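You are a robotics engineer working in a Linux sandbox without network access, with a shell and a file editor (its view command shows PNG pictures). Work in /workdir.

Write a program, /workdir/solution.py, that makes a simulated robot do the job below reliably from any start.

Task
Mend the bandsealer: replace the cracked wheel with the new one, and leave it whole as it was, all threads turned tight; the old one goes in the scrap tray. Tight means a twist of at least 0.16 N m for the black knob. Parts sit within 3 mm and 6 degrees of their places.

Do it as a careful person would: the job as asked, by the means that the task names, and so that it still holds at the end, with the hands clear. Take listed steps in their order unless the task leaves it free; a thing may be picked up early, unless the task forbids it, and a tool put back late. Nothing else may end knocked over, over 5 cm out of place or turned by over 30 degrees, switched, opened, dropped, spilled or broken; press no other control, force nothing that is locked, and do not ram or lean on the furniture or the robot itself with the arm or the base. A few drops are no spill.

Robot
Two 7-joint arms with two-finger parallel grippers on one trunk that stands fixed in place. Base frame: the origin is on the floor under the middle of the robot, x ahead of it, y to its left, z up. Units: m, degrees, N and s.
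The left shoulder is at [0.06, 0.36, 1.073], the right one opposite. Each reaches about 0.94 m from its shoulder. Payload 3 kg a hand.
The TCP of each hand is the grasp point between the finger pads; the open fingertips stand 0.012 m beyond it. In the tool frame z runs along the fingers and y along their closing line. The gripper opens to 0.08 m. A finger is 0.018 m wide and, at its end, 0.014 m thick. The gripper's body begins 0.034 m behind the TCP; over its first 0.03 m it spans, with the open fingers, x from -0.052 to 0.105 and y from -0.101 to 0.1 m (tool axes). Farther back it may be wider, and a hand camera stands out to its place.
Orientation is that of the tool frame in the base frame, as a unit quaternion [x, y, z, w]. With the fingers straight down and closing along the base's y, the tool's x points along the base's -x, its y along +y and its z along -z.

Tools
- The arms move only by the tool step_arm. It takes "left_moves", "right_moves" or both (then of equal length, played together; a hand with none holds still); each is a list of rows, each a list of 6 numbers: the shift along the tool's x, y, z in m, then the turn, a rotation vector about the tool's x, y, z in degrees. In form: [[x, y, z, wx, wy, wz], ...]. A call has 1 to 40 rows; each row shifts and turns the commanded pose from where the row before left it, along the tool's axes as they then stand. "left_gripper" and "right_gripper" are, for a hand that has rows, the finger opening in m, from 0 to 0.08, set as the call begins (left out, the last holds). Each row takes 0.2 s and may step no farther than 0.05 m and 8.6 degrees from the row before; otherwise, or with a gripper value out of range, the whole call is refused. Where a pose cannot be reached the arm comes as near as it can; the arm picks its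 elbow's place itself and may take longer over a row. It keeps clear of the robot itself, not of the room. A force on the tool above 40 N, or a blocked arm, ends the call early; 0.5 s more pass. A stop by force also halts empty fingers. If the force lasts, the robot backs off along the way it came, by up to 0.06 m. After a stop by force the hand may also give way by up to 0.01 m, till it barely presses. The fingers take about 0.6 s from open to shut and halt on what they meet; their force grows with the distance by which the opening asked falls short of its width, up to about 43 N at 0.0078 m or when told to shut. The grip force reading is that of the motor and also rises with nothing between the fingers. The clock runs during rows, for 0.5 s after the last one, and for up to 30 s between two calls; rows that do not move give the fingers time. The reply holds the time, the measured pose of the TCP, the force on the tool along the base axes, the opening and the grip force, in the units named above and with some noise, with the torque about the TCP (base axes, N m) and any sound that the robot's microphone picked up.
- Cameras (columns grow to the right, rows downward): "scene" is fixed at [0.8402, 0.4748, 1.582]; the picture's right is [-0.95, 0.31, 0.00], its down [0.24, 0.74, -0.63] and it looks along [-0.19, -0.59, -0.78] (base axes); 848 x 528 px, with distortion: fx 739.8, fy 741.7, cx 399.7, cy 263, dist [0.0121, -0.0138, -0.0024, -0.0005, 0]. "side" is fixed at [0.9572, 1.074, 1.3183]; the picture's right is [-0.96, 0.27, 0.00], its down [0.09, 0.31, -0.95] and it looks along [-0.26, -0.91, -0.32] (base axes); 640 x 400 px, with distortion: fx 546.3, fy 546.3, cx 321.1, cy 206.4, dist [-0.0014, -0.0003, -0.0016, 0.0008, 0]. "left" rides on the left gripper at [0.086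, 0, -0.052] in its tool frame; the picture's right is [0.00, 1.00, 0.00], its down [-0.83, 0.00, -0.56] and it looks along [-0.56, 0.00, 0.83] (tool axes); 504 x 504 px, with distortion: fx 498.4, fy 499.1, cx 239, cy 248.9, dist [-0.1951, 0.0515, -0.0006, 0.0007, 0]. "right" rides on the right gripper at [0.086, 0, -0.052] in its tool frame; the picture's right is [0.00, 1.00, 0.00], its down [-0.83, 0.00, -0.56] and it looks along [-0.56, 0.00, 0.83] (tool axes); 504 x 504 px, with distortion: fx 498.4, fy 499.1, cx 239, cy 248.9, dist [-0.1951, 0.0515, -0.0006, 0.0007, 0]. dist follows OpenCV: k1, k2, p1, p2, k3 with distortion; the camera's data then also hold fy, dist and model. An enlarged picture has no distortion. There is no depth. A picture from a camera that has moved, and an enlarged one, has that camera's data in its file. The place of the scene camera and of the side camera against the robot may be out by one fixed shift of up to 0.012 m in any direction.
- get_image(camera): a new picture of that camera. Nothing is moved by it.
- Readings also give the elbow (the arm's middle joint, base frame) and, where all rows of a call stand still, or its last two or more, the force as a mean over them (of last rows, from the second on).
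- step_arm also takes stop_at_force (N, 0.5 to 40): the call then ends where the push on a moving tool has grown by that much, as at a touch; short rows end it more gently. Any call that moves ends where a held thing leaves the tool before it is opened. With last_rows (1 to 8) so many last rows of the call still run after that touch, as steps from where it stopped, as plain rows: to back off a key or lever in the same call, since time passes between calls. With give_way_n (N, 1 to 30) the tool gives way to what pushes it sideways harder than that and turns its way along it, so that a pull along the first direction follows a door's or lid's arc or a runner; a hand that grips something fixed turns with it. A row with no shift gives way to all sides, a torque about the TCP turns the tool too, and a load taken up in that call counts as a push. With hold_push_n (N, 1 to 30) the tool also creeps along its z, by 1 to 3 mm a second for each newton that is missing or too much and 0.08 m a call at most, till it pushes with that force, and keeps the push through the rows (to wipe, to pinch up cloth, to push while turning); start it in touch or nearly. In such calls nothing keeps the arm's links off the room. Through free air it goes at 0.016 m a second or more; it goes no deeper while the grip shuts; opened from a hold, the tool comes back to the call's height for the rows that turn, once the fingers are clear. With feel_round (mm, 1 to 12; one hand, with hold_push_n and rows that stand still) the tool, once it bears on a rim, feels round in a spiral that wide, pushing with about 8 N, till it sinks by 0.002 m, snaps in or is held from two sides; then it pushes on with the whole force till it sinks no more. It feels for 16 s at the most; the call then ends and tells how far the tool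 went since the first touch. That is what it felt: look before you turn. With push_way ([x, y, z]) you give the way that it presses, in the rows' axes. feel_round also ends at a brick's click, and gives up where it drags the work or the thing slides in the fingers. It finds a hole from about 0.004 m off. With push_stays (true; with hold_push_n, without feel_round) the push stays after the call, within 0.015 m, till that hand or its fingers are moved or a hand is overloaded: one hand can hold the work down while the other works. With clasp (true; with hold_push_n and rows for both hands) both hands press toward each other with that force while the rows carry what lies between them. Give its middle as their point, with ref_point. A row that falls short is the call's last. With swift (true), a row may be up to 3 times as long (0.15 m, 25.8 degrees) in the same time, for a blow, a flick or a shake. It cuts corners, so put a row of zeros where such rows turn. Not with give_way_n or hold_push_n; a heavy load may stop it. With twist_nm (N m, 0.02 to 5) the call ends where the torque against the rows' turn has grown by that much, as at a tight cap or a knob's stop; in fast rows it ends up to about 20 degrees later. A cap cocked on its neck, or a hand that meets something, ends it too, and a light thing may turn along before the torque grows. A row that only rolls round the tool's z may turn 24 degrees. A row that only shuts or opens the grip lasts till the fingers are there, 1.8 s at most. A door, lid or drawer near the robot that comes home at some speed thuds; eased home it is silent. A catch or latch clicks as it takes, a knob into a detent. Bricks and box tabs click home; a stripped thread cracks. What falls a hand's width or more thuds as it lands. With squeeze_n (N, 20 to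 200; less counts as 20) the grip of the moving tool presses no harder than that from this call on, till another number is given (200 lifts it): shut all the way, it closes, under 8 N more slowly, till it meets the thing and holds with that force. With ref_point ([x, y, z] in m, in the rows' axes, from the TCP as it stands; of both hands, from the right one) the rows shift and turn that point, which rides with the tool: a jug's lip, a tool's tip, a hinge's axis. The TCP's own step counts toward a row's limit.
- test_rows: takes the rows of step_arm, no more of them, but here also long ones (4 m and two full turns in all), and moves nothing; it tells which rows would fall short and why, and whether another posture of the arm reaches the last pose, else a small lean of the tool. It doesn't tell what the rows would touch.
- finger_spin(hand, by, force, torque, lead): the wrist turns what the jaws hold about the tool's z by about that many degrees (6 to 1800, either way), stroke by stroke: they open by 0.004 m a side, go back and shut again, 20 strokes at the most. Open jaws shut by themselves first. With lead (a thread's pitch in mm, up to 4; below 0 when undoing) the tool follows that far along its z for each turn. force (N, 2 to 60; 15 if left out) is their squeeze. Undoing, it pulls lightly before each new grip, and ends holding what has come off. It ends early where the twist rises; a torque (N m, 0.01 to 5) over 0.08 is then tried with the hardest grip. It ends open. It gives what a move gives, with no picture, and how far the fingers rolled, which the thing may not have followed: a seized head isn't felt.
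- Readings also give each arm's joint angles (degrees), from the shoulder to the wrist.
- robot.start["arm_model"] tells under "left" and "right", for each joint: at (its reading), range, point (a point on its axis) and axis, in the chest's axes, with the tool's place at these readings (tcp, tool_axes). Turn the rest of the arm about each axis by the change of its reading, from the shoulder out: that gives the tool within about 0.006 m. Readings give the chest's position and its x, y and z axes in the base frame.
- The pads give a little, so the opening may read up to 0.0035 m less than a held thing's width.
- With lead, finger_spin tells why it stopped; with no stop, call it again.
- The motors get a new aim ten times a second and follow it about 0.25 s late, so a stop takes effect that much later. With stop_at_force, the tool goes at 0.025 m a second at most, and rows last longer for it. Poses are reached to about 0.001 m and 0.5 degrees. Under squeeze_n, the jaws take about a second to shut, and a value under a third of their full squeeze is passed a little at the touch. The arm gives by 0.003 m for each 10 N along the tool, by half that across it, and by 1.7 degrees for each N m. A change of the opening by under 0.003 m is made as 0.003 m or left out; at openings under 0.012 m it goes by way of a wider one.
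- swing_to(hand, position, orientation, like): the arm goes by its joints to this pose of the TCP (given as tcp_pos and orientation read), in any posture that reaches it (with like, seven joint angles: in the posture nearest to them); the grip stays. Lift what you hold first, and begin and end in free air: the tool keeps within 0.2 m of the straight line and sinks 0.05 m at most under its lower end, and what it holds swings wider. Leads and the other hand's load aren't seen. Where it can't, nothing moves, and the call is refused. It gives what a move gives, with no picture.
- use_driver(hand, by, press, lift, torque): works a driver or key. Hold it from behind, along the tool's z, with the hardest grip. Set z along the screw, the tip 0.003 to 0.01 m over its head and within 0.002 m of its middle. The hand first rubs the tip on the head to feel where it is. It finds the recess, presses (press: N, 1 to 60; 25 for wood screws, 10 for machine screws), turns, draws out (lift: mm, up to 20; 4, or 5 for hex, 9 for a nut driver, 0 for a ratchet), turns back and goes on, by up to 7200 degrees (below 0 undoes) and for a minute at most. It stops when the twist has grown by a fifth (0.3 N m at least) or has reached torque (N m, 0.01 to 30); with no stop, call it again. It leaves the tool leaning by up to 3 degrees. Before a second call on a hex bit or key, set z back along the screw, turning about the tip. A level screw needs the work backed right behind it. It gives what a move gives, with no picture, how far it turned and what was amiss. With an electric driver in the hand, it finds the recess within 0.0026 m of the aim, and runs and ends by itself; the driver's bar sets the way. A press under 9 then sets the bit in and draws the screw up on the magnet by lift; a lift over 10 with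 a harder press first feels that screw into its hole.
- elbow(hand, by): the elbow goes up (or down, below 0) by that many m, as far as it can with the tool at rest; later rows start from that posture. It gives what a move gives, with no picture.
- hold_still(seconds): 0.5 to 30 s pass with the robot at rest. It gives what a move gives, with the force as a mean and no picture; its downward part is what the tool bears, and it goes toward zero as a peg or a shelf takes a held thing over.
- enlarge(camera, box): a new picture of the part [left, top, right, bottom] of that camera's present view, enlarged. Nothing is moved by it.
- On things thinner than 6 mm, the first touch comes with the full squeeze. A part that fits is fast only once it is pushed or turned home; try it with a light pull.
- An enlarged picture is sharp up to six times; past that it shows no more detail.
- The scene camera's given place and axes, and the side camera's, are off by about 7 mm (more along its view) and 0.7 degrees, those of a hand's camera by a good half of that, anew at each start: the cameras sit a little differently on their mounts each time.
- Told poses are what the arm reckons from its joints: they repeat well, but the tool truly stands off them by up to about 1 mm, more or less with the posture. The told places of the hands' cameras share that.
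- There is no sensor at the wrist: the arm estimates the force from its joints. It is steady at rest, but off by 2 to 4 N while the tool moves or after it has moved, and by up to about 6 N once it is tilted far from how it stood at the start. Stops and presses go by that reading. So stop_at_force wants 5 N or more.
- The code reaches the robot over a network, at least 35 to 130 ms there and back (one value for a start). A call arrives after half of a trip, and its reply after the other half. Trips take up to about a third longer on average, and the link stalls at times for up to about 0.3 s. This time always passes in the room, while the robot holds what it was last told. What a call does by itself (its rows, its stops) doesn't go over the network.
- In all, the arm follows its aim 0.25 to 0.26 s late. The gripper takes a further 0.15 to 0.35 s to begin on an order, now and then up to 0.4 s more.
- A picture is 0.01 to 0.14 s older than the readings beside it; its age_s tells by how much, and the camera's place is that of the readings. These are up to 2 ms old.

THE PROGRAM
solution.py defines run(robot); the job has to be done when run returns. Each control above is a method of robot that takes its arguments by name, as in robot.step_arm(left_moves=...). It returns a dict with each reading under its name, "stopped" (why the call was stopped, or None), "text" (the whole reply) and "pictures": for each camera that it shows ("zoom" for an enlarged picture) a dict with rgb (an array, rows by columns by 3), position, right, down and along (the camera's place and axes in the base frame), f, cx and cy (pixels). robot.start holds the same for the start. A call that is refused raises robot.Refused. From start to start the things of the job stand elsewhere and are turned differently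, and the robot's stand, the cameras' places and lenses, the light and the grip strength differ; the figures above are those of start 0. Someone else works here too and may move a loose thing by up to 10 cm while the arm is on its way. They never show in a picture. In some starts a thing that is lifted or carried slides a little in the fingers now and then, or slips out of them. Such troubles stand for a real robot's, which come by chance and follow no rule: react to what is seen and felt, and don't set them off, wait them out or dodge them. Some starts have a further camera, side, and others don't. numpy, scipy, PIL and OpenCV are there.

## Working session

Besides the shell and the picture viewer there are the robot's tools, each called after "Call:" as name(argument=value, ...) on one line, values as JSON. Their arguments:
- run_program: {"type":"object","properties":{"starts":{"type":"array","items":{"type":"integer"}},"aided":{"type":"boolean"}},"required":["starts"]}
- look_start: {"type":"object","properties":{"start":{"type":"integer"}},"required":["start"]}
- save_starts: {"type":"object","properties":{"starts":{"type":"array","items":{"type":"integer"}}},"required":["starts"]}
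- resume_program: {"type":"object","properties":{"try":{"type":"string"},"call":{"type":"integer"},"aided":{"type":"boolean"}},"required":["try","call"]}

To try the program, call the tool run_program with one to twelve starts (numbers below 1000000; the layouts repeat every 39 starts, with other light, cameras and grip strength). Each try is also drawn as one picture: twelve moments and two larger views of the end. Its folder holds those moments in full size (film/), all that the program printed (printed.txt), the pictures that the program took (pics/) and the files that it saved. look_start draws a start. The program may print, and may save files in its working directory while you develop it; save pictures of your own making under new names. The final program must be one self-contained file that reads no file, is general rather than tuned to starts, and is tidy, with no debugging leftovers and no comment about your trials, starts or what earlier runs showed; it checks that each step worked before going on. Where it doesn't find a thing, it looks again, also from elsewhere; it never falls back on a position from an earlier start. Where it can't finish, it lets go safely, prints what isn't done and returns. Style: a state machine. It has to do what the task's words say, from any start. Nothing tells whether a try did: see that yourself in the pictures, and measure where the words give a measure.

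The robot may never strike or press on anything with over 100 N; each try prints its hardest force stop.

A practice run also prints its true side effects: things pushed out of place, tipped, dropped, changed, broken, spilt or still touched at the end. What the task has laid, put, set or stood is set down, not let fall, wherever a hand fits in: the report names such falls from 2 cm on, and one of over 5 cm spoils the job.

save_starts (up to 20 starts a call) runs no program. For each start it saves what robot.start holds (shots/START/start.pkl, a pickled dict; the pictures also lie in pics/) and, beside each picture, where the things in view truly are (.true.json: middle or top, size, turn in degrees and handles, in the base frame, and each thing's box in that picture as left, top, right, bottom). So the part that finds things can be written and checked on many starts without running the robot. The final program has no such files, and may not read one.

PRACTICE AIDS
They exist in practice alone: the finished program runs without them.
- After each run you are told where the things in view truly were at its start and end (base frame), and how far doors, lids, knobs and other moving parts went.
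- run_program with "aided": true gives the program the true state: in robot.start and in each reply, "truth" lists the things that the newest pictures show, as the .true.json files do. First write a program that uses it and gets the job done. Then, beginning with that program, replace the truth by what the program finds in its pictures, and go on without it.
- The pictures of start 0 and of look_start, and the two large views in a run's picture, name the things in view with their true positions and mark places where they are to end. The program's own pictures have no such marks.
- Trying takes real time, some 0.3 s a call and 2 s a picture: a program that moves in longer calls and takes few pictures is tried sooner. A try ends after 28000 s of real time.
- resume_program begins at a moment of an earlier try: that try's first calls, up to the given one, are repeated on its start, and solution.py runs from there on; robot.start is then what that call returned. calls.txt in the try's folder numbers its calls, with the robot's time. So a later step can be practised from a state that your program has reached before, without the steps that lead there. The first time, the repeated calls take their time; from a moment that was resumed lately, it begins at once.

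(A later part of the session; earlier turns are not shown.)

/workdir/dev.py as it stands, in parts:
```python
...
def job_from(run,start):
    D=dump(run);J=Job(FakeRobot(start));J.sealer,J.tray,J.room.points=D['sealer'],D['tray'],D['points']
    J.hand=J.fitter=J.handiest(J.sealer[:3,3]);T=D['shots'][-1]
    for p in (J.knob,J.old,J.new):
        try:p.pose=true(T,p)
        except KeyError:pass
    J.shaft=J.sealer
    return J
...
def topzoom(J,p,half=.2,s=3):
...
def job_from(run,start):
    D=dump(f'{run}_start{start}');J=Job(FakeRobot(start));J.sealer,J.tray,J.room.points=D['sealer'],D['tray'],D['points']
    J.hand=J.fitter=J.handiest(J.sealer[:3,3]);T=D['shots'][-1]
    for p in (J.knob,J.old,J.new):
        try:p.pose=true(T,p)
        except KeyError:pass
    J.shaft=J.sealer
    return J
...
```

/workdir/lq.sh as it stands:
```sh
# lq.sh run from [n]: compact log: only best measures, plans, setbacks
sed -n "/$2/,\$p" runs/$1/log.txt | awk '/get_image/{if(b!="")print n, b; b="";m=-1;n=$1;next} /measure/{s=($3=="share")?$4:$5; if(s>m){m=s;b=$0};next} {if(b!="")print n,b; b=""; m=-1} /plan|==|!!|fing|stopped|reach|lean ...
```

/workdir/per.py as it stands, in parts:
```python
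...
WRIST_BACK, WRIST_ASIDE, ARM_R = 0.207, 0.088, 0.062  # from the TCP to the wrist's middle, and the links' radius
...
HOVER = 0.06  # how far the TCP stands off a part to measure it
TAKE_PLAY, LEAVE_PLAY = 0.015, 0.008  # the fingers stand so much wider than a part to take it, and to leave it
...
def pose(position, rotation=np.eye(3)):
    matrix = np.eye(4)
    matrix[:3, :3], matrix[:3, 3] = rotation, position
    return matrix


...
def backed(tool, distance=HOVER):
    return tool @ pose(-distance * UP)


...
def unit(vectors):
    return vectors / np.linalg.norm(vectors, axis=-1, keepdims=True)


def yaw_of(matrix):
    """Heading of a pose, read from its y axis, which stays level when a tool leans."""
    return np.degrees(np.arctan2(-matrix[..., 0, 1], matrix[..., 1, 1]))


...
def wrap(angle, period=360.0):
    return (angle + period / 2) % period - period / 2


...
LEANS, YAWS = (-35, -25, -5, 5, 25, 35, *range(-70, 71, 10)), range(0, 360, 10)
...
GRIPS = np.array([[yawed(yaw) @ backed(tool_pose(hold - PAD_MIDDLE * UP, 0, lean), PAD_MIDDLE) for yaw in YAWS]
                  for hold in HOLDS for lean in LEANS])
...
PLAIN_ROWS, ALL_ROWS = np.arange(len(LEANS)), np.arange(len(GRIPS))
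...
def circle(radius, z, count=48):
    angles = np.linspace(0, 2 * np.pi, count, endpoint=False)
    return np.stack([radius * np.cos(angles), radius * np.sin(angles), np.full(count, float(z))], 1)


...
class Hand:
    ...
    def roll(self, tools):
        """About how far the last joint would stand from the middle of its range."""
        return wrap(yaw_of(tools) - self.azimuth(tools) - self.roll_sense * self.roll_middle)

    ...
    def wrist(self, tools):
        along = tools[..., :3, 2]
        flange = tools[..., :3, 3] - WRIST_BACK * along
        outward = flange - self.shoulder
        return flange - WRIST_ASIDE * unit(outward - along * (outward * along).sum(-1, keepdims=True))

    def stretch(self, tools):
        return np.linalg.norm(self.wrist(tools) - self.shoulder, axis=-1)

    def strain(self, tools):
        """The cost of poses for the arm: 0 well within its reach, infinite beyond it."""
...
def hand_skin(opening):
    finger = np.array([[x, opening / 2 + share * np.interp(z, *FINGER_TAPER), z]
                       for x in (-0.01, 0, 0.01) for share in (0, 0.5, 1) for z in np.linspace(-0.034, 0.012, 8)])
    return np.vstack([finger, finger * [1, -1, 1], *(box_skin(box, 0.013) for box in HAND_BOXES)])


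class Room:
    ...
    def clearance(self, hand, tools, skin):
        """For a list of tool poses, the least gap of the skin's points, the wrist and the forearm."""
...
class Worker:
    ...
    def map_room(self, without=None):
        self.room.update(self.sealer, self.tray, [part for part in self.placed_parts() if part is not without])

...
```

View /workdir/runs/025_start230/film.png

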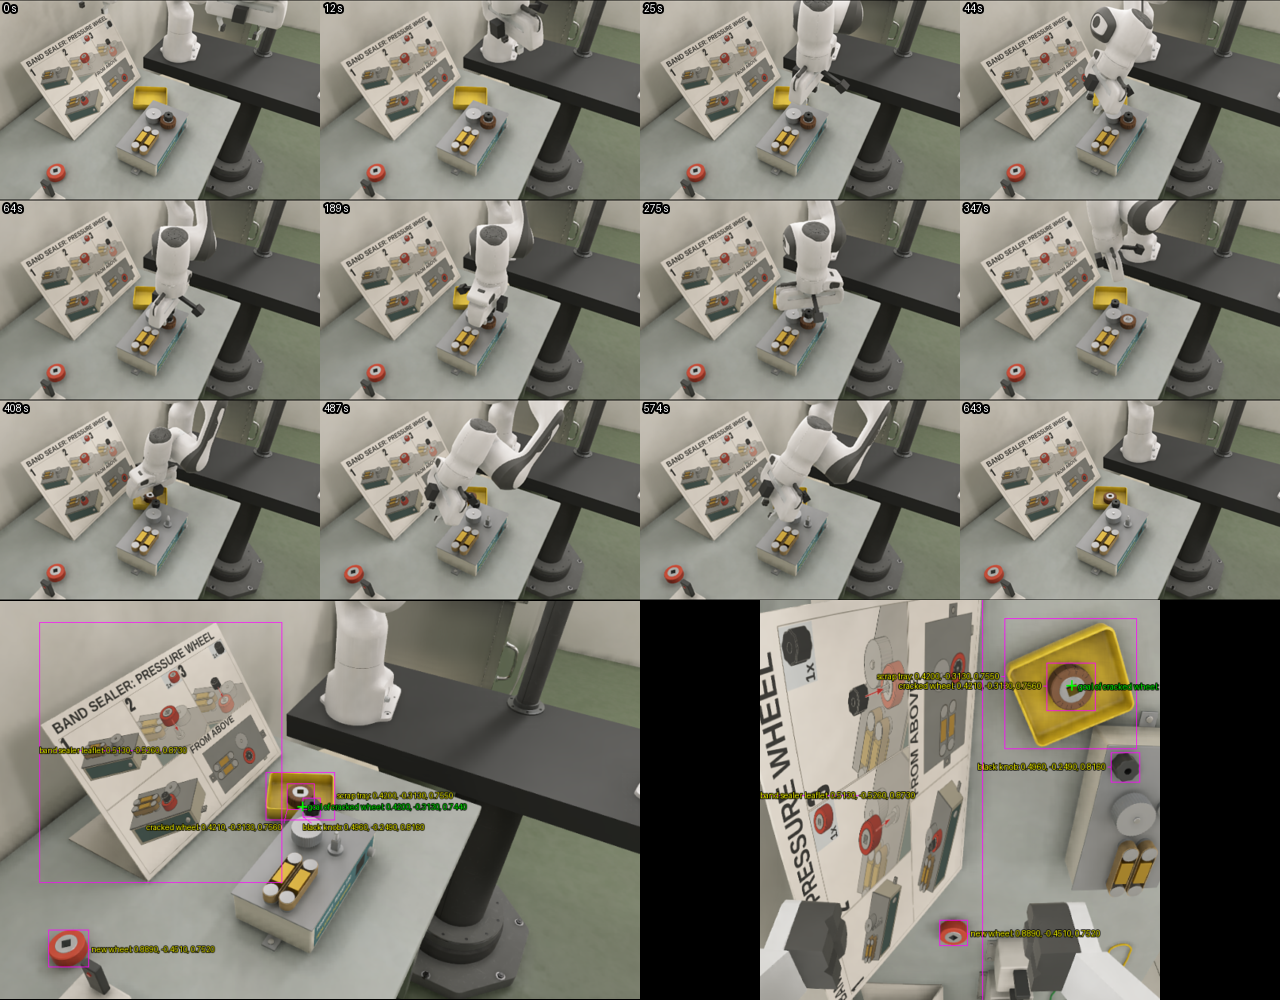

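```bash
cd /workdir && export OMP_NUM_THREADS=1 && cat > t37.py <<'E'
from dev import *
J=job_from('025',230)
part=J.new; print(part.pose[:3,3], J.sealer[:3,3])
J.map_room(without=part)
h=J.hands[1]; print(h.shoulder)
tools=backed(part.pose,part.depth)@GRIPS[PLAIN_ROWS]
st=h.strain(tools); 
for i,l in enumerate(LEANS):
    for j,y in enumerate(YAWS):
        t=tools[i,j]
        if h.stretch(t)<0.75 and abs(h.roll(t))<170:
            sk=hand_skin(2*part.radius+TAKE_PLAY)
            g=[J.room.clearance(h,backed(t[None],b),sk)[0] for b in (0,.015,.035,HOVER)]
            lif=t.copy();lif[2,3]=max(t[2,3],J.sealer[2,3]+.05)
            print(l,round(float(yaw_of(t))),'stretch %.3f %.3f %.3f'%(h.stretch(t),h.stretch(backed(t)),h.stretch(lif)),'roll %.0f'%h.roll(t),np.round(g,3))
cv2.imwrite('v/a.jpg',topzoom(J,part.pose[:3,3],.35,2))
E
python3 t37.py
```

```text
[ 0.89 -0.45  0.76] [ 0.56 -0.17  0.83]
[ 0.06 -0.36  1.07]
-35 96 stretch 0.743 0.733 0.729 roll 57 [-0.03 -0.03 -0.03  0.  ]
-35 106 stretch 0.724 0.708 0.709 roll 67 [-0.01 -0.01 -0.01  0.  ]
-35 116 stretch 0.708 0.685 0.691 roll 77 [0. 0. 0. 0.]
-35 126 stretch 0.695 0.665 0.676 roll 87 [0. 0. 0. 0.]
-35 136 stretch 0.684 0.648 0.664 roll 97 [0. 0. 0. 0.]
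-35 146 stretch 0.676 0.636 0.654 roll 107 [-0.03  0.    0.    0.  ]
-35 156 stretch 0.671 0.628 0.648 roll 117 [-0.03 -0.02  0.    0.01]
-35 166 stretch 0.669 0.623 0.645 roll 127 [-0.05 -0.03 -0.02 -0.  ]
-35 176 stretch 0.669 0.623 0.644 roll 137 [-0.06 -0.06 -0.04 -0.02]
-35 -174 stretch 0.670 0.625 0.646 roll 147 [-0.06 -0.06 -0.05 -0.03]
-35 -164 stretch 0.673 0.631 0.650 roll 157 [-0.06 -0.06 -0.06 -0.05]
-35 -154 stretch 0.679 0.641 0.658 roll 167 [-0.06 -0.06 -0.06 -0.06]
-35 -124 stretch 0.715 0.695 0.699 roll -163 [-0.06 -0.06 -0.06 -0.04]
-35 -114 stretch 0.732 0.719 0.718 roll -153 [-0.06 -0.06 -0.05 -0.01]
-25 96 stretch 0.742 0.733 0.732 roll 57 [-0.01 -0.02  0.01  0.01]
-25 106 stretch 0.729 0.714 0.717 roll 67 [-0.01 -0.01  0.    0.  ]
-25 116 stretch 0.717 0.697 0.703 roll 77 [0. 0. 0. 0.]
-25 126 stretch 0.706 0.682 0.692 roll 87 [0. 0. 0. 0.]
-25 136 stretch 0.698 0.669 0.682 roll 97 [0. 0. 0. 0.]
-25 146 stretch 0.691 0.659 0.674 roll 107 [-0.01 -0.    0.    0.  ]
-25 156 stretch 0.687 0.653 0.669 roll 117 [-0.02 -0.02  0.    0.  ]
-25 166 stretch 0.684 0.649 0.666 roll 127 [-0.04 -0.03 -0.01  0.01]
-25 176 stretch 0.684 0.648 0.666 roll 137 [-0.05 -0.04 -0.03 -0.  ]
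-25 -174 stretch 0.685 0.650 0.667 roll 147 [-0.06 -0.04 -0.04 -0.02]
-25 -164 stretch 0.688 0.655 0.671 roll 157 [-0.06 -0.05 -0.05 -0.03]
-25 -154 stretch 0.694 0.664 0.678 roll 167 [-0.06 -0.06 -0.06 -0.04]
-25 -124 stretch 0.722 0.704 0.709 roll -163 [-0.06 -0.06 -0.04  0.02]
-25 -114 stretch 0.735 0.722 0.723 roll -153 [-0.05 -0.04 -0.01  0.02]
-25 -104 stretch 0.749 0.741 0.738 roll -143 [-0.04 -0.02  0.03  0.02]
-5 96 stretch 0.750 0.743 0.742 roll 57 [0.03 0.04 0.04 0.04]
-5 106 stretch 0.747 0.739 0.739 roll 67 [0.03 0.03 0.03 0.04]
-5 116 stretch 0.744 0.735 0.736 roll 77 [0.02 0.02 0.02 0.02]
-5 126 stretch 0.742 0.732 0.734 roll 87 [0.01 0.01 0.01 0.02]
-5 136 stretch 0.740 0.729 0.732 roll 97 [0. 0. 0. 0.]
-5 146 stretch 0.738 0.727 0.730 roll 107 [0. 0. 0. 0.]
-5 156 stretch 0.737 0.725 0.729 roll 117 [0. 0. 0. 0.]
-5 166 stretch 0.736 0.725 0.728 roll 127 [0. 0. 0. 0.]
-5 176 stretch 0.736 0.724 0.728 roll 137 [0. 0. 0. 0.]
-5 -174 stretch 0.737 0.725 0.728 roll 147 [0.   0.   0.01 0.01]
-5 -164 stretch 0.738 0.726 0.729 roll 157 [0.02 0.02 0.03 0.03]
-5 -154 stretch 0.739 0.728 0.731 roll 167 [0.01 0.04 0.04 0.05]
-5 -124 stretch 0.745 0.737 0.738 roll -163 [0.   0.01 0.01 0.04]
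-5 -114 stretch 0.748 0.740 0.741 roll -153 [0.   0.   0.   0.03]
5 46 stretch 0.743 0.733 0.735 roll 7 [0.01 0.05 0.05 0.05]
5 56 stretch 0.745 0.737 0.738 roll 17 [0.02 0.06 0.06 0.06]
5 66 stretch 0.748 0.740 0.741 roll 27 [0.03 0.05 0.06 0.06]
5 -84 stretch 0.750 0.743 0.742 roll -123 [0.01 0.01 0.01 0.01]
5 -74 stretch 0.747 0.739 0.739 roll -113 [0.03 0.03 0.03 0.03]
5 -64 stretch 0.744 0.735 0.736 roll -103 [0.02 0.02 0.02 0.02]
5 -54 stretch 0.742 0.732 0.734 roll -93 [0.01 0.01 0.01 0.02]
5 -44 stretch 0.740 0.729 0.732 roll -83 [0. 0. 0. 0.]
5 -34 stretch 0.738 0.727 0.730 roll -73 [0. 0. 0. 0.]
5 -24 stretch 0.737 0.725 0.729 roll -63 [0. 0. 0. 0.]
5 -14 stretch 0.736 0.725 0.728 roll -53 [0. 0. 0. 0.]
5 -4 stretch 0.736 0.724 0.728 roll -43 [0. 0. 0. 0.]
5 6 stretch 0.737 0.725 0.728 roll -33 [0.   0.   0.01 0.01]
5 16 stretch 0.738 0.726 0.729 roll -23 [0.02 0.02 0.03 0.03]
5 26 stretch 0.739 0.728 0.731 roll -13 [0.01 0.04 0.04 0.04]
5 36 stretch 0.741 0.730 0.732 roll -3 [0.01 0.04 0.04 0.04]
25 46 stretch 0.711 0.688 0.697 roll 7 [-0.06 -0.06 -0.06 -0.01]
25 56 stretch 0.722 0.704 0.709 roll 17 [-0.06 -0.06 -0.04  0.02]
25 66 stretch 0.735 0.722 0.723 roll 27 [-0.05 -0.04 -0.01  0.02]
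25 76 stretch 0.749 0.741 0.738 roll 37 [-0.04 -0.02  0.03  0.02]
25 -84 stretch 0.742 0.733 0.732 roll -123 [-0.01 -0.02  0.01  0.01]
25 -74 stretch 0.729 0.714 0.717 roll -113 [-0.01 -0.01  0.    0.  ]
25 -64 stretch 0.717 0.697 0.703 roll -103 [0. 0. 0. 0.]
25 -54 stretch 0.706 0.682 0.692 roll -93 [0. 0. 0. 0.]
25 -44 stretch 0.698 0.669 0.682 roll -83 [0. 0. 0. 0.]
25 -34 stretch 0.691 0.659 0.674 roll -73 [-0.01 -0.    0.    0.  ]
25 -24 stretch 0.687 0.653 0.669 roll -63 [-0.02 -0.02  0.    0.  ]
25 -14 stretch 0.684 0.649 0.666 roll -53 [-0.04 -0.03 -0.01  0.01]
25 -4 stretch 0.684 0.648 0.666 roll -43 [-0.05 -0.04 -0.03 -0.  ]
25 6 stretch 0.685 0.650 0.667 roll -33 [-0.06 -0.04 -0.04 -0.02]
25 16 stretch 0.688 0.655 0.671 roll -23 [-0.06 -0.05 -0.05 -0.03]
25 26 stretch 0.694 0.664 0.678 roll -13 [-0.06 -0.06 -0.06 -0.04]
25 36 stretch 0.701 0.675 0.686 roll -3 [-0.06 -0.06 -0.06 -0.03]
35 46 stretch 0.700 0.673 0.683 roll 7 [-0.06 -0.06 -0.06 -0.06]
35 56 stretch 0.715 0.695 0.699 roll 17 [-0.06 -0.06 -0.06 -0.04]
35 66 stretch 0.732 0.719 0.718 roll 27 [-0.06 -0.06 -0.05 -0.01]
35 -84 stretch 0.743 0.733 0.729 roll -123 [-0.03 -0.03 -0.03  0.  ]
35 -74 stretch 0.724 0.708 0.709 roll -113 [-0.01 -0.01 -0.01  0.  ]
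35 -64 stretch 0.708 0.685 0.691 roll -103 [0. 0. 0. 0.]
35 -54 stretch 0.695 0.665 0.676 roll -93 [0. 0. 0. 0.]
35 -44 stretch 0.684 0.648 0.664 roll -83 [0. 0. 0. 0.]
35 -34 stretch 0.676 0.636 0.654 roll -73 [-0.03  0.    0.    0.  ]
35 -24 stretch 0.671 0.628 0.648 roll -63 [-0.03 -0.02  0.    0.01]
35 -14 stretch 0.669 0.623 0.645 roll -53 [-0.05 -0.03 -0.02 -0.  ]
35 -4 stretch 0.669 0.623 0.644 roll -43 [-0.06 -0.06 -0.04 -0.02]
35 6 stretch 0.670 0.625 0.646 roll -33 [-0.06 -0.06 -0.05 -0.03]
35 16 stretch 0.673 0.631 0.650 roll -23 [-0.06 -0.06 -0.06 -0.05]
35 26 stretch 0.679 0.641 0.658 roll -13 [-0.06 -0.06 -0.06 -0.06]
35 36 stretch 0.688 0.655 0.669 roll -3 [-0.06 -0.06 -0.06 -0.06]
-70 106 stretch 0.732 0.719 0.703 roll 67 [-0.03 -0.04 -0.04 -0.05]
-70 116 stretch 0.706 0.681 0.674 roll 77 [-0.03 -0.04 -0.06 -0.06]
-70 126 stretch 0.684 0.649 0.651 roll 87 [-0.   -0.01 -0.02 -0.04]
-70 136 stretch 0.670 0.625 0.635 roll 97 [-0.01 -0.03 -0.04 -0.05]
-70 146 stretch 0.663 0.610 0.627 roll 107 [-0.02 -0.01 -0.01 -0.02]
-70 156 stretch 0.664 0.606 0.626 roll 117 [-0.06 -0.06 -0.05 -0.04]
-70 166 stretch 0.673 0.613 0.633 roll 127 [-0.06 -0.06 -0.06 -0.06]
-70 176 stretch 0.681 0.621 0.636 roll 137 [-0.05 -0.06 -0.05 -0.05]
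-70 -174 stretch 0.668 0.608 0.629 roll 147 [-0.06 -0.06 -0.06 -0.06]
-70 -164 stretch 0.662 0.606 0.626 roll 157 [-0.06 -0.06 -0.06 -0.06]
-70 -154 stretch 0.665 0.615 0.630 roll 167 [-0.06 -0.06 -0.06 -0.06]
-70 -124 stretch 0.717 0.697 0.687 roll -162 [-0.06 -0.06 -0.04 -0.03]
-70 -114 stretch 0.746 0.737 0.717 roll -152 [-0.05 -0.04 -0.03 -0.03]
-60 106 stretch 0.726 0.710 0.701 roll 67 [-0.03 -0.03 -0.02 -0.04]
-60 116 stretch 0.702 0.676 0.675 roll 77 [-0.02 -0.04 -0.03 -0.02]
-60 126 stretch 0.683 0.647 0.654 roll 87 [ 0.   -0.01 -0.02 -0.  ]
-60 136 stretch 0.669 0.624 0.638 roll 97 [0. 0. 0. 0.]
-60 146 stretch 0.663 0.611 0.629 roll 107 [-0.02 -0.01  0.    0.  ]
-60 156 stretch 0.663 0.606 0.626 roll 117 [-0.06 -0.05 -0.04 -0.02]
-60 166 stretch 0.668 0.608 0.626 roll 127 [-0.06 -0.06 -0.06 -0.06]
-60 176 stretch 0.670 0.610 0.627 roll 137 [-0.06 -0.06 -0.06 -0.06]
-60 -174 stretch 0.665 0.607 0.626 roll 147 [-0.06 -0.06 -0.06 -0.06]
-60 -164 stretch 0.662 0.607 0.627 roll 157 [-0.06 -0.06 -0.06 -0.06]
-60 -154 stretch 0.665 0.616 0.632 roll 167 [-0.06 -0.06 -0.06 -0.06]
-60 -124 stretch 0.712 0.691 0.687 roll -162 [-0.06 -0.06 -0.06 -0.04]
-60 -114 stretch 0.738 0.727 0.715 roll -152 [-0.06 -0.05 -0.04 -0.03]
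-50 96 stretch 0.748 0.740 0.729 roll 57 [-0.03 -0.03 -0.02 -0.  ]
-50 106 stretch 0.723 0.706 0.703 roll 67 [-0.01 -0.01 -0.    0.  ]
-50 116 stretch 0.702 0.676 0.679 roll 77 [0. 0. 0. 0.]
-50 126 stretch 0.685 0.650 0.660 roll 87 [0. 0. 0. 0.]
-50 136 stretch 0.672 0.629 0.645 roll 97 [0. 0. 0. 0.]
-50 146 stretch 0.665 0.616 0.635 roll 107 [-0.02 -0.01  0.    0.  ]
-50 156 stretch 0.662 0.608 0.629 roll 117 [-0.05 -0.04 -0.03 -0.01]
-50 166 stretch 0.662 0.606 0.627 roll 127 [-0.06 -0.06 -0.06 -0.05]
-50 176 stretch 0.663 0.606 0.627 roll 137 [-0.06 -0.06 -0.06 -0.06]
-50 -174 stretch 0.662 0.607 0.628 roll 147 [-0.06 -0.06 -0.06 -0.06]
-50 -164 stretch 0.663 0.611 0.631 roll 157 [-0.06 -0.06 -0.06 -0.06]
-50 -154 stretch 0.668 0.621 0.639 roll 167 [-0.06 -0.06 -0.06 -0.06]
-50 -124 stretch 0.711 0.689 0.689 roll -163 [-0.06 -0.06 -0.06 -0.06]
-50 -114 stretch 0.734 0.721 0.714 roll -152 [-0.06 -0.06 -0.06 -0.05]
-40 96 stretch 0.744 0.734 0.728 roll 57 [-0.03 -0.03 -0.03  0.  ]
-40 106 stretch 0.723 0.706 0.706 roll 67 [-0.02 -0.01 -0.01  0.  ]
-40 116 stretch 0.705 0.680 0.686 roll 77 [0. 0. 0. 0.]
-40 126 stretch 0.690 0.658 0.670 roll 87 [0. 0. 0. 0.]
-40 136 stretch 0.679 0.640 0.656 roll 97 [0. 0. 0. 0.]
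-40 146 stretch 0.671 0.627 0.646 roll 107 [-0.02 -0.01  0.    0.  ]
-40 156 stretch 0.667 0.619 0.640 roll 117 [-0.04 -0.02 -0.01  0.  ]
-40 166 stretch 0.665 0.615 0.637 roll 127 [-0.06 -0.05 -0.04 -0.02]
-40 176 stretch 0.664 0.614 0.636 roll 137 [-0.06 -0.06 -0.05 -0.04]
-40 -174 stretch 0.665 0.616 0.638 roll 147 [-0.06 -0.06 -0.06 -0.05]
-40 -164 stretch 0.668 0.622 0.642 roll 157 [-0.06 -0.06 -0.06 -0.06]
-40 -154 stretch 0.674 0.633 0.650 roll 167 [-0.06 -0.06 -0.06 -0.06]
-40 -124 stretch 0.713 0.692 0.695 roll -163 [-0.06 -0.06 -0.06 -0.06]
-40 -114 stretch 0.732 0.719 0.716 roll -153 [-0.06 -0.06 -0.06 -0.03]
-30 96 stretch 0.742 0.732 0.730 roll 57 [-0.02 -0.03 -0.01  0.  ]
-30 106 stretch 0.726 0.710 0.713 roll 67 [-0.01 -0.01  0.    0.  ]
-30 116 stretch 0.712 0.690 0.697 roll 77 [0. 0. 0. 0.]
-30 126 stretch 0.700 0.673 0.683 roll 87 [0. 0. 0. 0.]
-30 136 stretch 0.690 0.658 0.672 roll 97 [0. 0. 0. 0.]
-30 146 stretch 0.683 0.647 0.664 roll 107 [-0.01  0.    0.    0.  ]
-30 156 stretch 0.678 0.639 0.658 roll 117 [-0.04 -0.01 -0.    0.  ]
-30 166 stretch 0.676 0.635 0.654 roll 127 [-0.05 -0.03 -0.01  0.01]
-30 176 stretch 0.675 0.634 0.654 roll 137 [-0.05 -0.04 -0.02 -0.01]
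-30 -174 stretch 0.676 0.636 0.656 roll 147 [-0.06 -0.05 -0.04 -0.03]
-30 -164 stretch 0.680 0.642 0.660 roll 157 [-0.06 -0.06 -0.05 -0.04]
-30 -154 stretch 0.686 0.651 0.667 roll 167 [-0.06 -0.06 -0.06 -0.06]
-30 -124 stretch 0.718 0.699 0.704 roll -163 [-0.06 -0.06 -0.06 -0.02]
-30 -114 stretch 0.733 0.720 0.720 roll -153 [-0.05 -0.04 -0.03  0.01]
-30 -104 stretch 0.750 0.743 0.738 roll -143 [-0.06 -0.03 -0.    0.01]
-20 96 stretch 0.743 0.734 0.734 roll 57 [-0.   -0.    0.02  0.01]
-20 106 stretch 0.732 0.719 0.722 roll 67 [0. 0. 0. 0.]
-20 116 stretch 0.722 0.705 0.711 roll 77 [0. 0. 0. 0.]
-20 126 stretch 0.714 0.693 0.701 roll 87 [0. 0. 0. 0.]
-20 136 stretch 0.706 0.682 0.693 roll 97 [0. 0. 0. 0.]
-20 146 stretch 0.701 0.674 0.687 roll 107 [-0.01  0.    0.    0.  ]
-20 156 stretch 0.697 0.668 0.682 roll 117 [-0.02 -0.01  0.    0.  ]
-20 166 stretch 0.695 0.665 0.680 roll 127 [-0.03 -0.03  0.    0.01]
-20 176 stretch 0.694 0.664 0.679 roll 137 [-0.04 -0.04 -0.01  0.02]
-20 -174 stretch 0.696 0.666 0.680 roll 147 [-0.05 -0.05 -0.03  0.04]
-20 -164 stretch 0.698 0.671 0.684 roll 157 [-0.06 -0.06 -0.04  0.03]
-20 -154 stretch 0.703 0.677 0.689 roll 167 [-0.06 -0.06 -0.05  0.02]
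-20 -124 stretch 0.727 0.711 0.715 roll -163 [-0.05 -0.04 -0.01  0.04]
-20 -114 stretch 0.737 0.725 0.727 roll -153 [-0.04 -0.03  0.02  0.03]
-20 -104 stretch 0.748 0.741 0.739 roll -143 [-0.02 -0.01  0.03  0.03]
-10 96 stretch 0.747 0.739 0.739 roll 57 [0.02 0.03 0.03 0.03]
-10 106 stretch 0.741 0.731 0.733 roll 67 [0.02 0.02 0.02 0.03]
-10 116 stretch 0.736 0.724 0.727 roll 77 [0.01 0.01 0.01 0.02]
-10 126 stretch 0.731 0.718 0.722 roll 87 [0.   0.   0.   0.01]
-10 136 stretch 0.728 0.712 0.718 roll 97 [0. 0. 0. 0.]
-10 146 stretch 0.724 0.708 0.714 roll 107 [0. 0. 0. 0.]
-10 156 stretch 0.722 0.705 0.712 roll 117 [0. 0. 0. 0.]
-10 166 stretch 0.721 0.703 0.711 roll 127 [-0.01  0.    0.    0.  ]
-10 176 stretch 0.721 0.703 0.710 roll 137 [-0.01  0.    0.    0.01]
-10 -174 stretch 0.721 0.704 0.711 roll 147 [-0.02  0.01  0.01  0.03]
-10 -164 stretch 0.723 0.706 0.713 roll 157 [-0.02  0.01  0.03  0.04]
-10 -154 stretch 0.726 0.710 0.716 roll 167 [-0.02  0.01  0.05  0.06]
-10 -124 stretch 0.738 0.727 0.730 roll -163 [-0.01  0.01  0.01  0.06]
-10 -114 stretch 0.744 0.735 0.735 roll -153 [-0.    0.01  0.01  0.05]
-10 -104 stretch 0.749 0.742 0.742 roll -143 [0.01 0.01 0.01 0.05]
10 46 stretch 0.733 0.720 0.724 roll 7 [-0.01  0.02  0.04  0.04]
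10 56 stretch 0.738 0.727 0.730 roll 17 [-0.01  0.03  0.06  0.06]
10 66 stretch 0.744 0.735 0.735 roll 27 [-0.    0.04  0.05  0.05]
10 76 stretch 0.749 0.742 0.742 roll 37 [0.01 0.04 0.04 0.05]
10 -84 stretch 0.747 0.739 0.739 roll -123 [0.01 0.01 0.01 0.01]
10 -74 stretch 0.741 0.731 0.733 roll -113 [0.02 0.02 0.02 0.03]
10 -64 stretch 0.736 0.724 0.727 roll -103 [0.01 0.01 0.01 0.02]
10 -54 stretch 0.731 0.718 0.722 roll -93 [0.   0.   0.   0.01]
10 -44 stretch 0.728 0.712 0.718 roll -83 [0. 0. 0. 0.]
10 -34 stretch 0.724 0.708 0.714 roll -73 [0. 0. 0. 0.]
10 -24 stretch 0.722 0.705 0.712 roll -63 [0. 0. 0. 0.]
10 -14 stretch 0.721 0.703 0.711 roll -53 [-0.01  0.    0.    0.  ]
10 -4 stretch 0.721 0.703 0.710 roll -43 [-0.01  0.    0.    0.01]
10 6 stretch 0.721 0.704 0.711 roll -33 [-0.02  0.01  0.01  0.02]
10 16 stretch 0.723 0.706 0.713 roll -23 [-0.02  0.01  0.03  0.03]
10 26 stretch 0.726 0.710 0.716 roll -13 [-0.02  0.01  0.03  0.03]
10 36 stretch 0.729 0.715 0.720 roll -3 [-0.02  0.01  0.03  0.03]
20 46 stretch 0.717 0.698 0.705 roll 7 [-0.06 -0.05 -0.03  0.03]
20 56 stretch 0.727 0.711 0.715 roll 17 [-0.05 -0.04 -0.01  0.04]
20 66 stretch 0.737 0.725 0.727 roll 27 [-0.04 -0.03  0.02  0.03]
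20 76 stretch 0.748 0.741 0.739 roll 37 [-0.02 -0.01  0.03  0.03]
20 -84 stretch 0.743 0.734 0.734 roll -123 [-0.   -0.    0.01  0.01]
20 -74 stretch 0.732 0.719 0.722 roll -113 [0. 0. 0. 0.]
20 -64 stretch 0.722 0.705 0.711 roll -103 [0. 0. 0. 0.]
20 -54 stretch 0.714 0.693 0.701 roll -93 [0. 0. 0. 0.]
20 -44 stretch 0.706 0.682 0.693 roll -83 [0. 0. 0. 0.]
20 -34 stretch 0.701 0.674 0.687 roll -73 [-0.01  0.    0.    0.  ]
20 -24 stretch 0.697 0.668 0.682 roll -63 [-0.02 -0.01  0.    0.  ]
20 -14 stretch 0.695 0.665 0.680 roll -53 [-0.03 -0.03  0.    0.01]
20 -4 stretch 0.694 0.664 0.679 roll -43 [-0.04 -0.04 -0.01  0.01]
20 6 stretch 0.696 0.666 0.680 roll -33 [-0.05 -0.05 -0.03  0.  ]
20 16 stretch 0.698 0.671 0.684 roll -23 [-0.06 -0.06 -0.04  0.  ]
20 26 stretch 0.703 0.677 0.689 roll -13 [-0.06 -0.06 -0.05  0.  ]
20 36 stretch 0.709 0.687 0.696 roll -3 [-0.06 -0.06 -0.04  0.01]
30 46 stretch 0.705 0.680 0.689 roll 7 [-0.06 -0.06 -0.06 -0.05]
30 56 stretch 0.718 0.699 0.704 roll 17 [-0.06 -0.06 -0.06 -0.02]
30 66 stretch 0.733 0.720 0.720 roll 27 [-0.05 -0.04 -0.03  0.01]
30 76 stretch 0.750 0.743 0.738 roll 37 [-0.06 -0.03 -0.    0.01]
30 -84 stretch 0.742 0.732 0.730 roll -123 [-0.02 -0.03 -0.01  0.  ]
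30 -74 stretch 0.726 0.710 0.713 roll -113 [-0.01 -0.01  0.    0.  ]
30 -64 stretch 0.712 0.690 0.697 roll -103 [0. 0. 0. 0.]
30 -54 stretch 0.700 0.673 0.683 roll -93 [0. 0. 0. 0.]
30 -44 stretch 0.690 0.658 0.672 roll -83 [0. 0. 0. 0.]
30 -34 stretch 0.683 0.647 0.664 roll -73 [-0.01  0.    0.    0.  ]
30 -24 stretch 0.678 0.639 0.658 roll -63 [-0.04 -0.01 -0.    0.  ]
30 -14 stretch 0.676 0.635 0.654 roll -53 [-0.05 -0.03 -0.01  0.01]
30 -4 stretch 0.675 0.634 0.654 roll -43 [-0.05 -0.04 -0.02 -0.01]
30 6 stretch 0.676 0.636 0.656 roll -33 [-0.06 -0.05 -0.04 -0.03]
30 16 stretch 0.680 0.642 0.660 roll -23 [-0.06 -0.06 -0.05 -0.04]
30 26 stretch 0.686 0.651 0.667 roll -13 [-0.06 -0.06 -0.06 -0.06]
30 36 stretch 0.694 0.664 0.677 roll -3 [-0.06 -0.06 -0.06 -0.06]
40 46 stretch 0.697 0.668 0.677 roll 7 [-0.06 -0.06 -0.06 -0.06]
40 56 stretch 0.713 0.692 0.695 roll 17 [-0.06 -0.06 -0.06 -0.06]
40 66 stretch 0.732 0.719 0.716 roll 27 [-0.06 -0.06 -0.06 -0.03]
40 -84 stretch 0.744 0.734 0.728 roll -123 [-0.03 -0.03 -0.03  0.  ]
40 -74 stretch 0.723 0.706 0.706 roll -113 [-0.02 -0.01 -0.01  0.  ]
40 -64 stretch 0.705 0.680 0.686 roll -103 [0. 0. 0. 0.]
40 -54 stretch 0.690 0.658 0.670 roll -93 [0. 0. 0. 0.]
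40 -44 stretch 0.679 0.640 0.656 roll -83 [0. 0. 0. 0.]
40 -34 stretch 0.671 0.627 0.646 roll -73 [-0.02 -0.01  0.    0.  ]
40 -24 stretch 0.667 0.619 0.640 roll -63 [-0.04 -0.02 -0.01  0.  ]
40 -14 stretch 0.665 0.615 0.637 roll -53 [-0.06 -0.05 -0.04 -0.02]
40 -4 stretch 0.664 0.614 0.636 roll -43 [-0.06 -0.06 -0.05 -0.04]
40 6 stretch 0.665 0.616 0.638 roll -33 [-0.06 -0.06 -0.06 -0.05]
40 16 stretch 0.668 0.622 0.642 roll -23 [-0.06 -0.06 -0.06 -0.06]
40 26 stretch 0.674 0.633 0.650 roll -13 [-0.06 -0.06 -0.06 -0.06]
40 36 stretch 0.684 0.648 0.662 roll -3 [-0.06 -0.06 -0.06 -0.06]
50 46 stretch 0.692 0.661 0.668 roll 7 [-0.06 -0.06 -0.06 -0.06]
50 56 stretch 0.711 0.689 0.689 roll 17 [-0.06 -0.06 -0.06 -0.06]
50 66 stretch 0.734 0.721 0.714 roll 28 [-0.06 -0.06 -0.06 -0.05]
50 -84 stretch 0.748 0.740 0.729 roll -123 [-0.03 -0.03 -0.02 -0.  ]
50 -74 stretch 0.723 0.706 0.703 roll -113 [-0.01 -0.01 -0.    0.  ]
50 -64 stretch 0.702 0.676 0.679 roll -103 [0. 0. 0. 0.]
50 -54 stretch 0.685 0.650 0.660 roll -93 [0. 0. 0. 0.]
50 -44 stretch 0.672 0.629 0.645 roll -83 [0. 0. 0. 0.]
50 -34 stretch 0.665 0.616 0.635 roll -73 [-0.02 -0.01  0.    0.  ]
50 -24 stretch 0.662 0.608 0.629 roll -63 [-0.05 -0.04 -0.03 -0.01]
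50 -14 stretch 0.662 0.606 0.627 roll -53 [-0.06 -0.06 -0.06 -0.05]
50 -4 stretch 0.663 0.606 0.627 roll -43 [-0.06 -0.06 -0.06 -0.06]
50 6 stretch 0.662 0.607 0.628 roll -33 [-0.06 -0.06 -0.06 -0.06]
50 16 stretch 0.663 0.611 0.631 roll -23 [-0.06 -0.06 -0.06 -0.06]
50 26 stretch 0.668 0.621 0.639 roll -13 [-0.06 -0.06 -0.06 -0.06]
50 36 stretch 0.677 0.638 0.651 roll -3 [-0.06 -0.06 -0.06 -0.06]
60 46 stretch 0.691 0.659 0.663 roll 7 [-0.06 -0.06 -0.06 -0.06]
60 56 stretch 0.712 0.691 0.687 roll 18 [-0.06 -0.06 -0.06 -0.04]
60 66 stretch 0.738 0.727 0.715 roll 28 [-0.06 -0.05 -0.04 -0.03]
60 -74 stretch 0.726 0.710 0.701 roll -113 [-0.03 -0.03 -0.02 -0.04]
60 -64 stretch 0.702 0.676 0.675 roll -103 [-0.02 -0.04 -0.03 -0.02]
60 -54 stretch 0.683 0.647 0.654 roll -93 [ 0.   -0.01 -0.02 -0.  ]
60 -44 stretch 0.669 0.624 0.638 roll -83 [0. 0. 0. 0.]
60 -34 stretch 0.663 0.611 0.629 roll -73 [-0.02 -0.01  0.    0.  ]
60 -24 stretch 0.663 0.606 0.626 roll -63 [-0.06 -0.05 -0.04 -0.02]
60 -14 stretch 0.668 0.608 0.626 roll -53 [-0.06 -0.06 -0.06 -0.06]
60 -4 stretch 0.670 0.610 0.627 roll -43 [-0.06 -0.06 -0.06 -0.06]
60 6 stretch 0.665 0.607 0.626 roll -33 [-0.06 -0.06 -0.06 -0.06]
60 16 stretch 0.662 0.607 0.627 roll -23 [-0.06 -0.06 -0.06 -0.06]
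60 26 stretch 0.665 0.616 0.632 roll -13 [-0.06 -0.06 -0.06 -0.06]
60 36 stretch 0.675 0.633 0.644 roll -3 [-0.06 -0.06 -0.06 -0.06]
70 46 stretch 0.693 0.663 0.661 roll 8 [-0.06 -0.06 -0.06 -0.06]
70 56 stretch 0.717 0.697 0.687 roll 18 [-0.06 -0.06 -0.04 -0.03]
70 66 stretch 0.746 0.737 0.717 roll 28 [-0.05 -0.04 -0.03 -0.03]
70 -74 stretch 0.732 0.719 0.703 roll -113 [-0.03 -0.04 -0.04 -0.05]
70 -64 stretch 0.706 0.681 0.674 roll -103 [-0.03 -0.04 -0.06 -0.06]
70 -54 stretch 0.684 0.649 0.651 roll -93 [-0.   -0.01 -0.02 -0.04]
70 -44 stretch 0.670 0.625 0.635 roll -83 [-0.01 -0.03 -0.04 -0.05]
70 -34 stretch 0.663 0.610 0.627 roll -73 [-0.02 -0.01 -0.01 -0.02]
70 -24 stretch 0.664 0.606 0.626 roll -63 [-0.06 -0.06 -0.05 -0.04]
70 -14 stretch 0.673 0.613 0.633 roll -53 [-0.06 -0.06 -0.06 -0.06]
70 -4 stretch 0.681 0.621 0.636 roll -43 [-0.05 -0.06 -0.05 -0.05]
70 6 stretch 0.668 0.608 0.629 roll -33 [-0.06 -0.06 -0.06 -0.06]
70 16 stretch 0.662 0.606 0.626 roll -23 [-0.06 -0.06 -0.06 -0.06]
70 26 stretch 0.665 0.615 0.630 roll -13 [-0.06 -0.06 -0.06 -0.06]
70 36 stretch 0.675 0.635 0.642 roll -3 [-0.06 -0.06 -0.06 -0.06]
```

View /workdir/v/a.jpg

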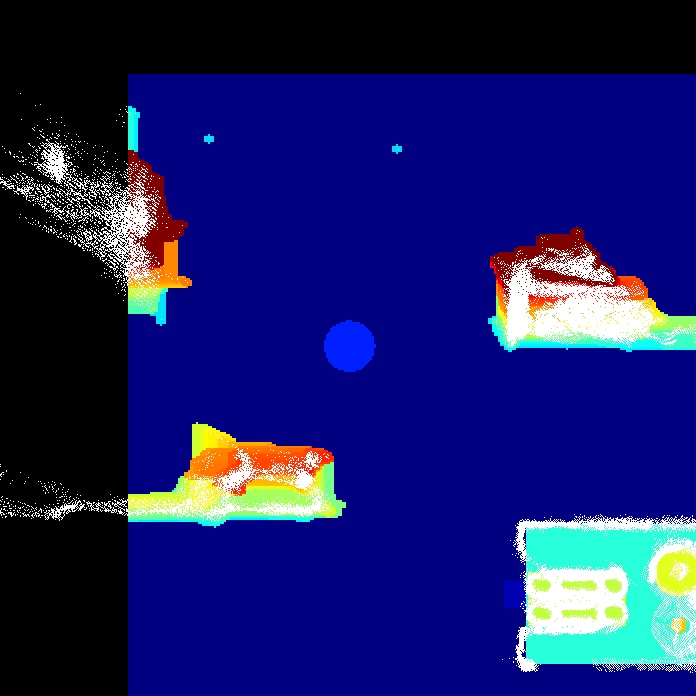

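```bash
cd /workdir && export OMP_NUM_THREADS=1 && python3 s.py 400 3 025_230:122,126,132 && cp v/a.jpg v/b.jpg; cat s.py | head -30
```

```text
# s.py size cols run:n,n ...   montage of hand-camera shots
import sys,cv2,numpy as np,pickle,glob
size,cols=int(sys.argv[1]),int(sys.argv[2]);T=[]
for a in sys.argv[3:]:
    r,ns=a.split(':');D=pickle.load(open(f'runs/{r.replace("_","_start")}/dump.pkl','rb'))
    for n in ns.split(','):
        s=min(D['shots'],key=lambda s:abs(s['n']-int(n)));im=cv2.resize(np.asarray(s['pic']['rgb'],np.uint8)[...,::-1],(size,size),interpolation=cv2.INTER_AREA)
        cv2.putText(im,f"{r}:{s['n']}",(3,14),0,0.5,(0,255,255),1);T.append(im)
while len(T)%cols:T.append(T[0]*0)
cv2.imwrite('v/a.jpg',np.vstack([np.hstack(T[i:i+cols]) for i in range(0,len(T),cols)]))
```

```bash
cd /workdir && export OMP_NUM_THREADS=1 && cat > t38.py <<'E'
from dev import *
J=job_from('025',230)
P=J.room.points
def plot(P,a,b,ra,rb,s=1500):
    im=np.zeros((int((rb[1]-rb[0])*s),int((ra[1]-ra[0])*s),3),np.uint8)
    u=((P[:,a]-ra[0])*s).astype(int);v=((rb[1]-P[:,b])*s).astype(int)
    ok=(u>=0)&(u<im.shape[1])&(v>=0)&(v<im.shape[0]);im[v[ok],u[ok]]=255
    return im
m=(P[:,0]>0.55)&(P[:,0]<0.82)&(P[:,1]<-0.40)
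A=plot(P[m],1,2,(-0.7,-0.35),(0.72,1.06));B=plot(P[m],0,2,(0.5,0.85),(0.72,1.06))
h=J.hands[1];part=J.new
t=backed(part.pose,part.depth)@GRIPS[PLAIN_ROWS]
i=LEANS.index(20);j=np.argmin(abs(wrap(yaw_of(t[i])-0)));t=t[i,j];w=h.wrist(t);print(w,t[:3,3])
for p in (w,w+.06*unit(h.shoulder-w),w+.12*unit(h.shoulder-w),t[:3,3]-.21*t[:3,2]):
    cv2.circle(A,(int((p[1]+.7)*1500),int((1.06-p[2])*1500)),int(ARM_R*1500),(0,255,0));cv2.circle(B,(int((p[0]-.5)*1500),int((1.06-p[2])*1500)),int(ARM_R*1500),(0,255,0))
cv2.imwrite('v/a.jpg',np.hstack([A,B]))
E
python3 t38.py
```

```text
[ 0.73 -0.44  0.93] [ 0.89 -0.45  0.76]
```

View /workdir/v/a.jpg

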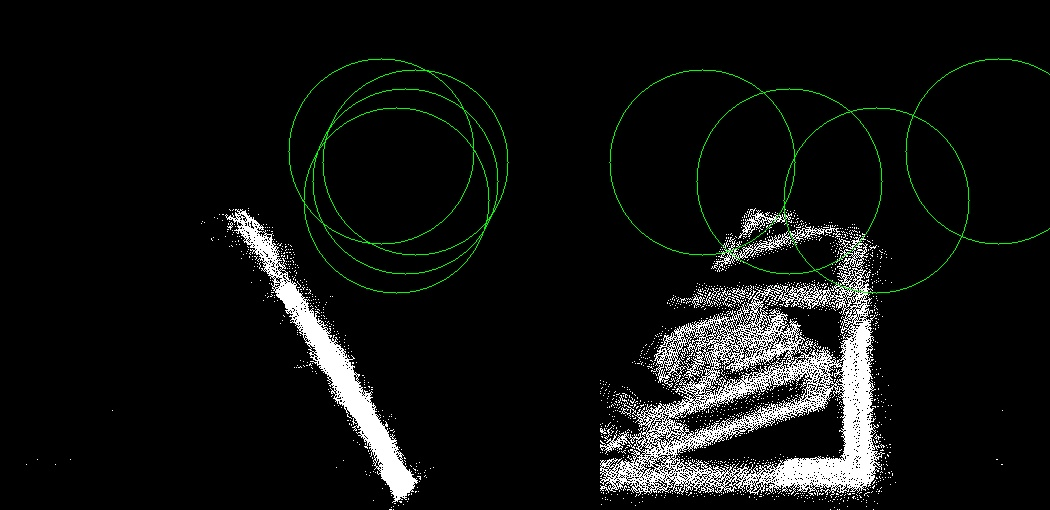

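```bash
cd /workdir && sh lq.sh 025_start236 "== fit_new" 90 170
```

```text
== fit_new cpu 76
   plan new wheel right yaw(sealer) -119 lean -5 off [0.0 0.0 -2.0] gap 22 strain 0.7 None
125  new wheel share 1.00 d 0.13 tilt 0.6 err [3.7 -0.8 0.4] yaw -0.7 tt 0
   plan new wheel right yaw(sealer) -120 lean -5 off [0.0 0.0 -2.0] gap 28 strain 0.0 None
129  new wheel share 0.00 d 0.13 tilt 0.0 err [62.7 -16.7 0.4] yaw -0.7 tt 0
134  new wheel share 1.00 d 0.49 tilt 0.1 err [-1.3 -2.5 -5.4] yaw -0.7 tt 0
140  new wheel share 1.00 d 0.27 tilt 0.4 err [-0.7 -1.0 -1.4] yaw -0.2 tt 0
   plan new wheel right yaw(sealer) -120 lean 0 off [0.0 0.0 -2.0] gap 18 strain 0.0 None
148  new wheel share 1.00 d 0.13 tilt 0.7 err [-0.2 -0.5 0.4] yaw -0.5 tt 0
151  new wheel share 1.00 d 0.09 tilt 1.6 err [-0.2 -0.1 0.6] yaw -0.5 tt 0
152 step r 1 gripper=0.0  t 455.0 [0.7196 -0.3589 0.7623] yaw 60.0 lean 0.2 w 0.0513  
151 155 step r 16 t 461.1 [0.6941 -0.2743 0.8891] yaw 5.0 lean 0.4 w 0.0009 STOP 7 (right hand): the held thing left the tool;  
!! setback the new wheel slipped out of the fingers
== recover cpu 102
160  knob share 0.69 d 0.17 tilt 0.4 err [-0.7 -0.4 1.3] yaw -0.0 tt 0
== fit_new cpu 103
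162  new wheel share 1.00 d 0.44 tilt 0.6 err [-1.2 -2.0 -2.6] yaw -0.3 tt 0
168  new wheel share 1.00 d 0.25 tilt 0.3 err [-0.2 -1.1 -1.0] yaw -0.6 tt 0
   plan new wheel right yaw(sealer) -56 lean -10 off [-1.0 0.0 -2.0] gap 14 strain 0.1 [0.056 -0.004 -0.006]
176  new wheel share 0.95 d 0.13 tilt 0.6 err [0.4 -0.4 0.5] yaw -0.2 tt 0
179  new wheel share 0.98 d 0.09 tilt 1.4 err [-0.1 -0.0 0.4] yaw 0.7 tt 0
180 step r 1 gripper=0.0  t 511.7 [0.5978 -0.3838 0.7625] yaw 123.6 lean 9.9 w 0.0519  
179 184 step r 9 t 519.3 [0.6065 -0.2459 0.87] yaw 145.9 lean 9.9 w 0.0 STOP 6 (right hand): the held thing left the tool;  
!! setback the new wheel slipped out of the fingers
== recover cpu 125
191  knob share 0.68 d 0.17 tilt 0.3 err [-0.5 -0.6 1.1] yaw 0.2 tt 0
193  cracked wheel share 0.68 d 0.24 tilt 0.4 err [-1.1 -0.5 -0.8] yaw -0.6 tt 0
== fit_new cpu 130
195  new wheel share 0.82 d 0.43 tilt 89.9 err [0.3 -2.3 -4.5] yaw -0.2 tt 90
203  new wheel share 0.58 d 0.45 tilt 83.6 err [4.9 1.2 -10.5] yaw 19.9 tt 90
209  new wheel share 0.73 d 0.66 tilt 21.3 err [284.5 -419.1 38.2] yaw 34.4 tt 90
211  new wheel share 0.70 d 0.43 tilt 84.2 err [-2.7 -3.1 -3.4] yaw -4.5 tt 90
217  new wheel share 0.98 d 0.44 tilt 89.9 err [0.7 -1.5 -5.8] yaw 0.1 tt 90
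223  new wheel share 0.91 d 0.50 tilt 89.4 err [-2.9 -2.6 -4.4] yaw 0.0 tt 90
231  new wheel share 0.78 d 0.46 tilt 88.8 err [3.3 -1.8 -9.3] yaw 1.9 tt 90
239  new wheel share 0.70 d 0.58 tilt 32.7 err [253.0 -228.2 8.4] yaw 35.7 tt 90
245 246 step r 26 t 666.8 [0.4725 -0.2421 1.0998] yaw 158.5 lean 19.6 w 0.05 STOP 23 (right hand): the arm was blocked (forearm on something outside);  ['the right forear
!! setback the right hand stopped 42 mm short
== recover cpu 206
247 step r 1 gripper=0.054000000000000006  t 668.1 [0.472 -0.2422 1.1] yaw 158.5 lean 19.7 w 0.0539  ['the right forearm leant on something up to 19 N']
248 step r 1 gripper=0.05  t 669.6 [0.4722 -0.243 1.1] yaw 158.1 lean 19.6 w 0.05  ['the right forearm leant on something up to 30 N']
249 step r 30 t 676.3 [0.4205 -0.2446 1.0988] yaw -59.9 lean 10.2 w 0.05  ['the right forearm leant on something up to 13 N']
252  knob share 0.67 d 0.17 tilt 0.4 err [-0.6 -0.7 1.1] yaw 0.1 tt 0
254  cracked wheel share 0.70 d 0.24 tilt 0.3 err [-1.1 -0.3 -0.2] yaw -0.3 tt 0
== fit_new cpu 210
256  new wheel share 0.86 d 0.42 tilt 89.4 err [-0.8 -1.9 -2.9] yaw 1.1 tt 90
264  new wheel share 0.82 d 0.49 tilt 87.8 err [9.6 -4.4 -16.3] yaw -41.4 tt 90
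268  new wheel share 0.74 d 0.43 tilt 83.8 err [-2.6 -2.0 -4.2] yaw -4.1 tt 90
274  new wheel share 1.00 d 0.44 tilt 89.8 err [1.2 -2.2 -7.7] yaw -0.4 tt 90
280  new wheel share 0.90 d 0.49 tilt 89.6 err [-3.6 -0.6 -1.9] yaw -0.3 tt 90
288  new wheel share 0.76 d 0.45 tilt 88.1 err [1.0 -1.2 -5.8] yaw 22.8 tt 90
301  new wheel share 0.80 d 0.41 tilt 89.4 err [0.2 0.9 -3.4] yaw 0.2 tt 90
!! setback the new wheel is not to be seen
== recover cpu 287
311  knob share 0.67 d 0.17 tilt 0.3 err [-0.6 -0.6 1.2] yaw 0.0 tt 0
313  cracked wheel share 0.70 d 0.24 tilt 0.3 err [-1.3 -0.2 -0.7] yaw -0.7 tt 0
== fit_new cpu 290
315  new wheel share 0.86 d 0.43 tilt 89.5 err [-0.9 -1.5 -2.5] yaw 1.0 tt 90
323  new wheel share 0.79 d 0.47 tilt 88.3 err [1.0 -1.1 -6.0] yaw -43.1 tt 90
329  new wheel share 0.93 d 0.84 tilt 12.5 err [203.2 -686.8 4.8] yaw 8.7 tt 90
335  new wheel share 0.74 d 0.42 tilt 88.6 err [-1.7 -0.1 -3.4] yaw 4.3 tt 90
341  new wheel share 0.98 d 0.44 tilt 89.8 err [0.4 -1.9 -7.8] yaw -0.5 tt 90
347  new wheel share 0.91 d 0.50 tilt 89.3 err [-2.7 -1.4 -3.4] yaw 0.1 tt 90
355  new wheel share 0.78 d 0.46 tilt 88.6 err [3.5 -2.8 -9.4] yaw -5.0 tt 90
363  new wheel share 0.28 d 0.55 tilt 78.0 err [251.2 -213.6 37.4] yaw 30.9 tt 90
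367  new wheel share 0.80 d 0.42 tilt 89.4 err [0.7 0.7 -2.7] yaw 0.2 tt 90
!! setback the new wheel is not to be seen
== recover cpu 360
377  knob share 0.69 d 0.17 tilt 0.3 err [-0.6 -0.7 1.1] yaw 0.1 tt 0
379  cracked wheel share 0.67 d 0.24 tilt 0.4 err [-0.9 -0.7 -0.9] yaw -0.5 tt 0
== give_up cpu 362
```

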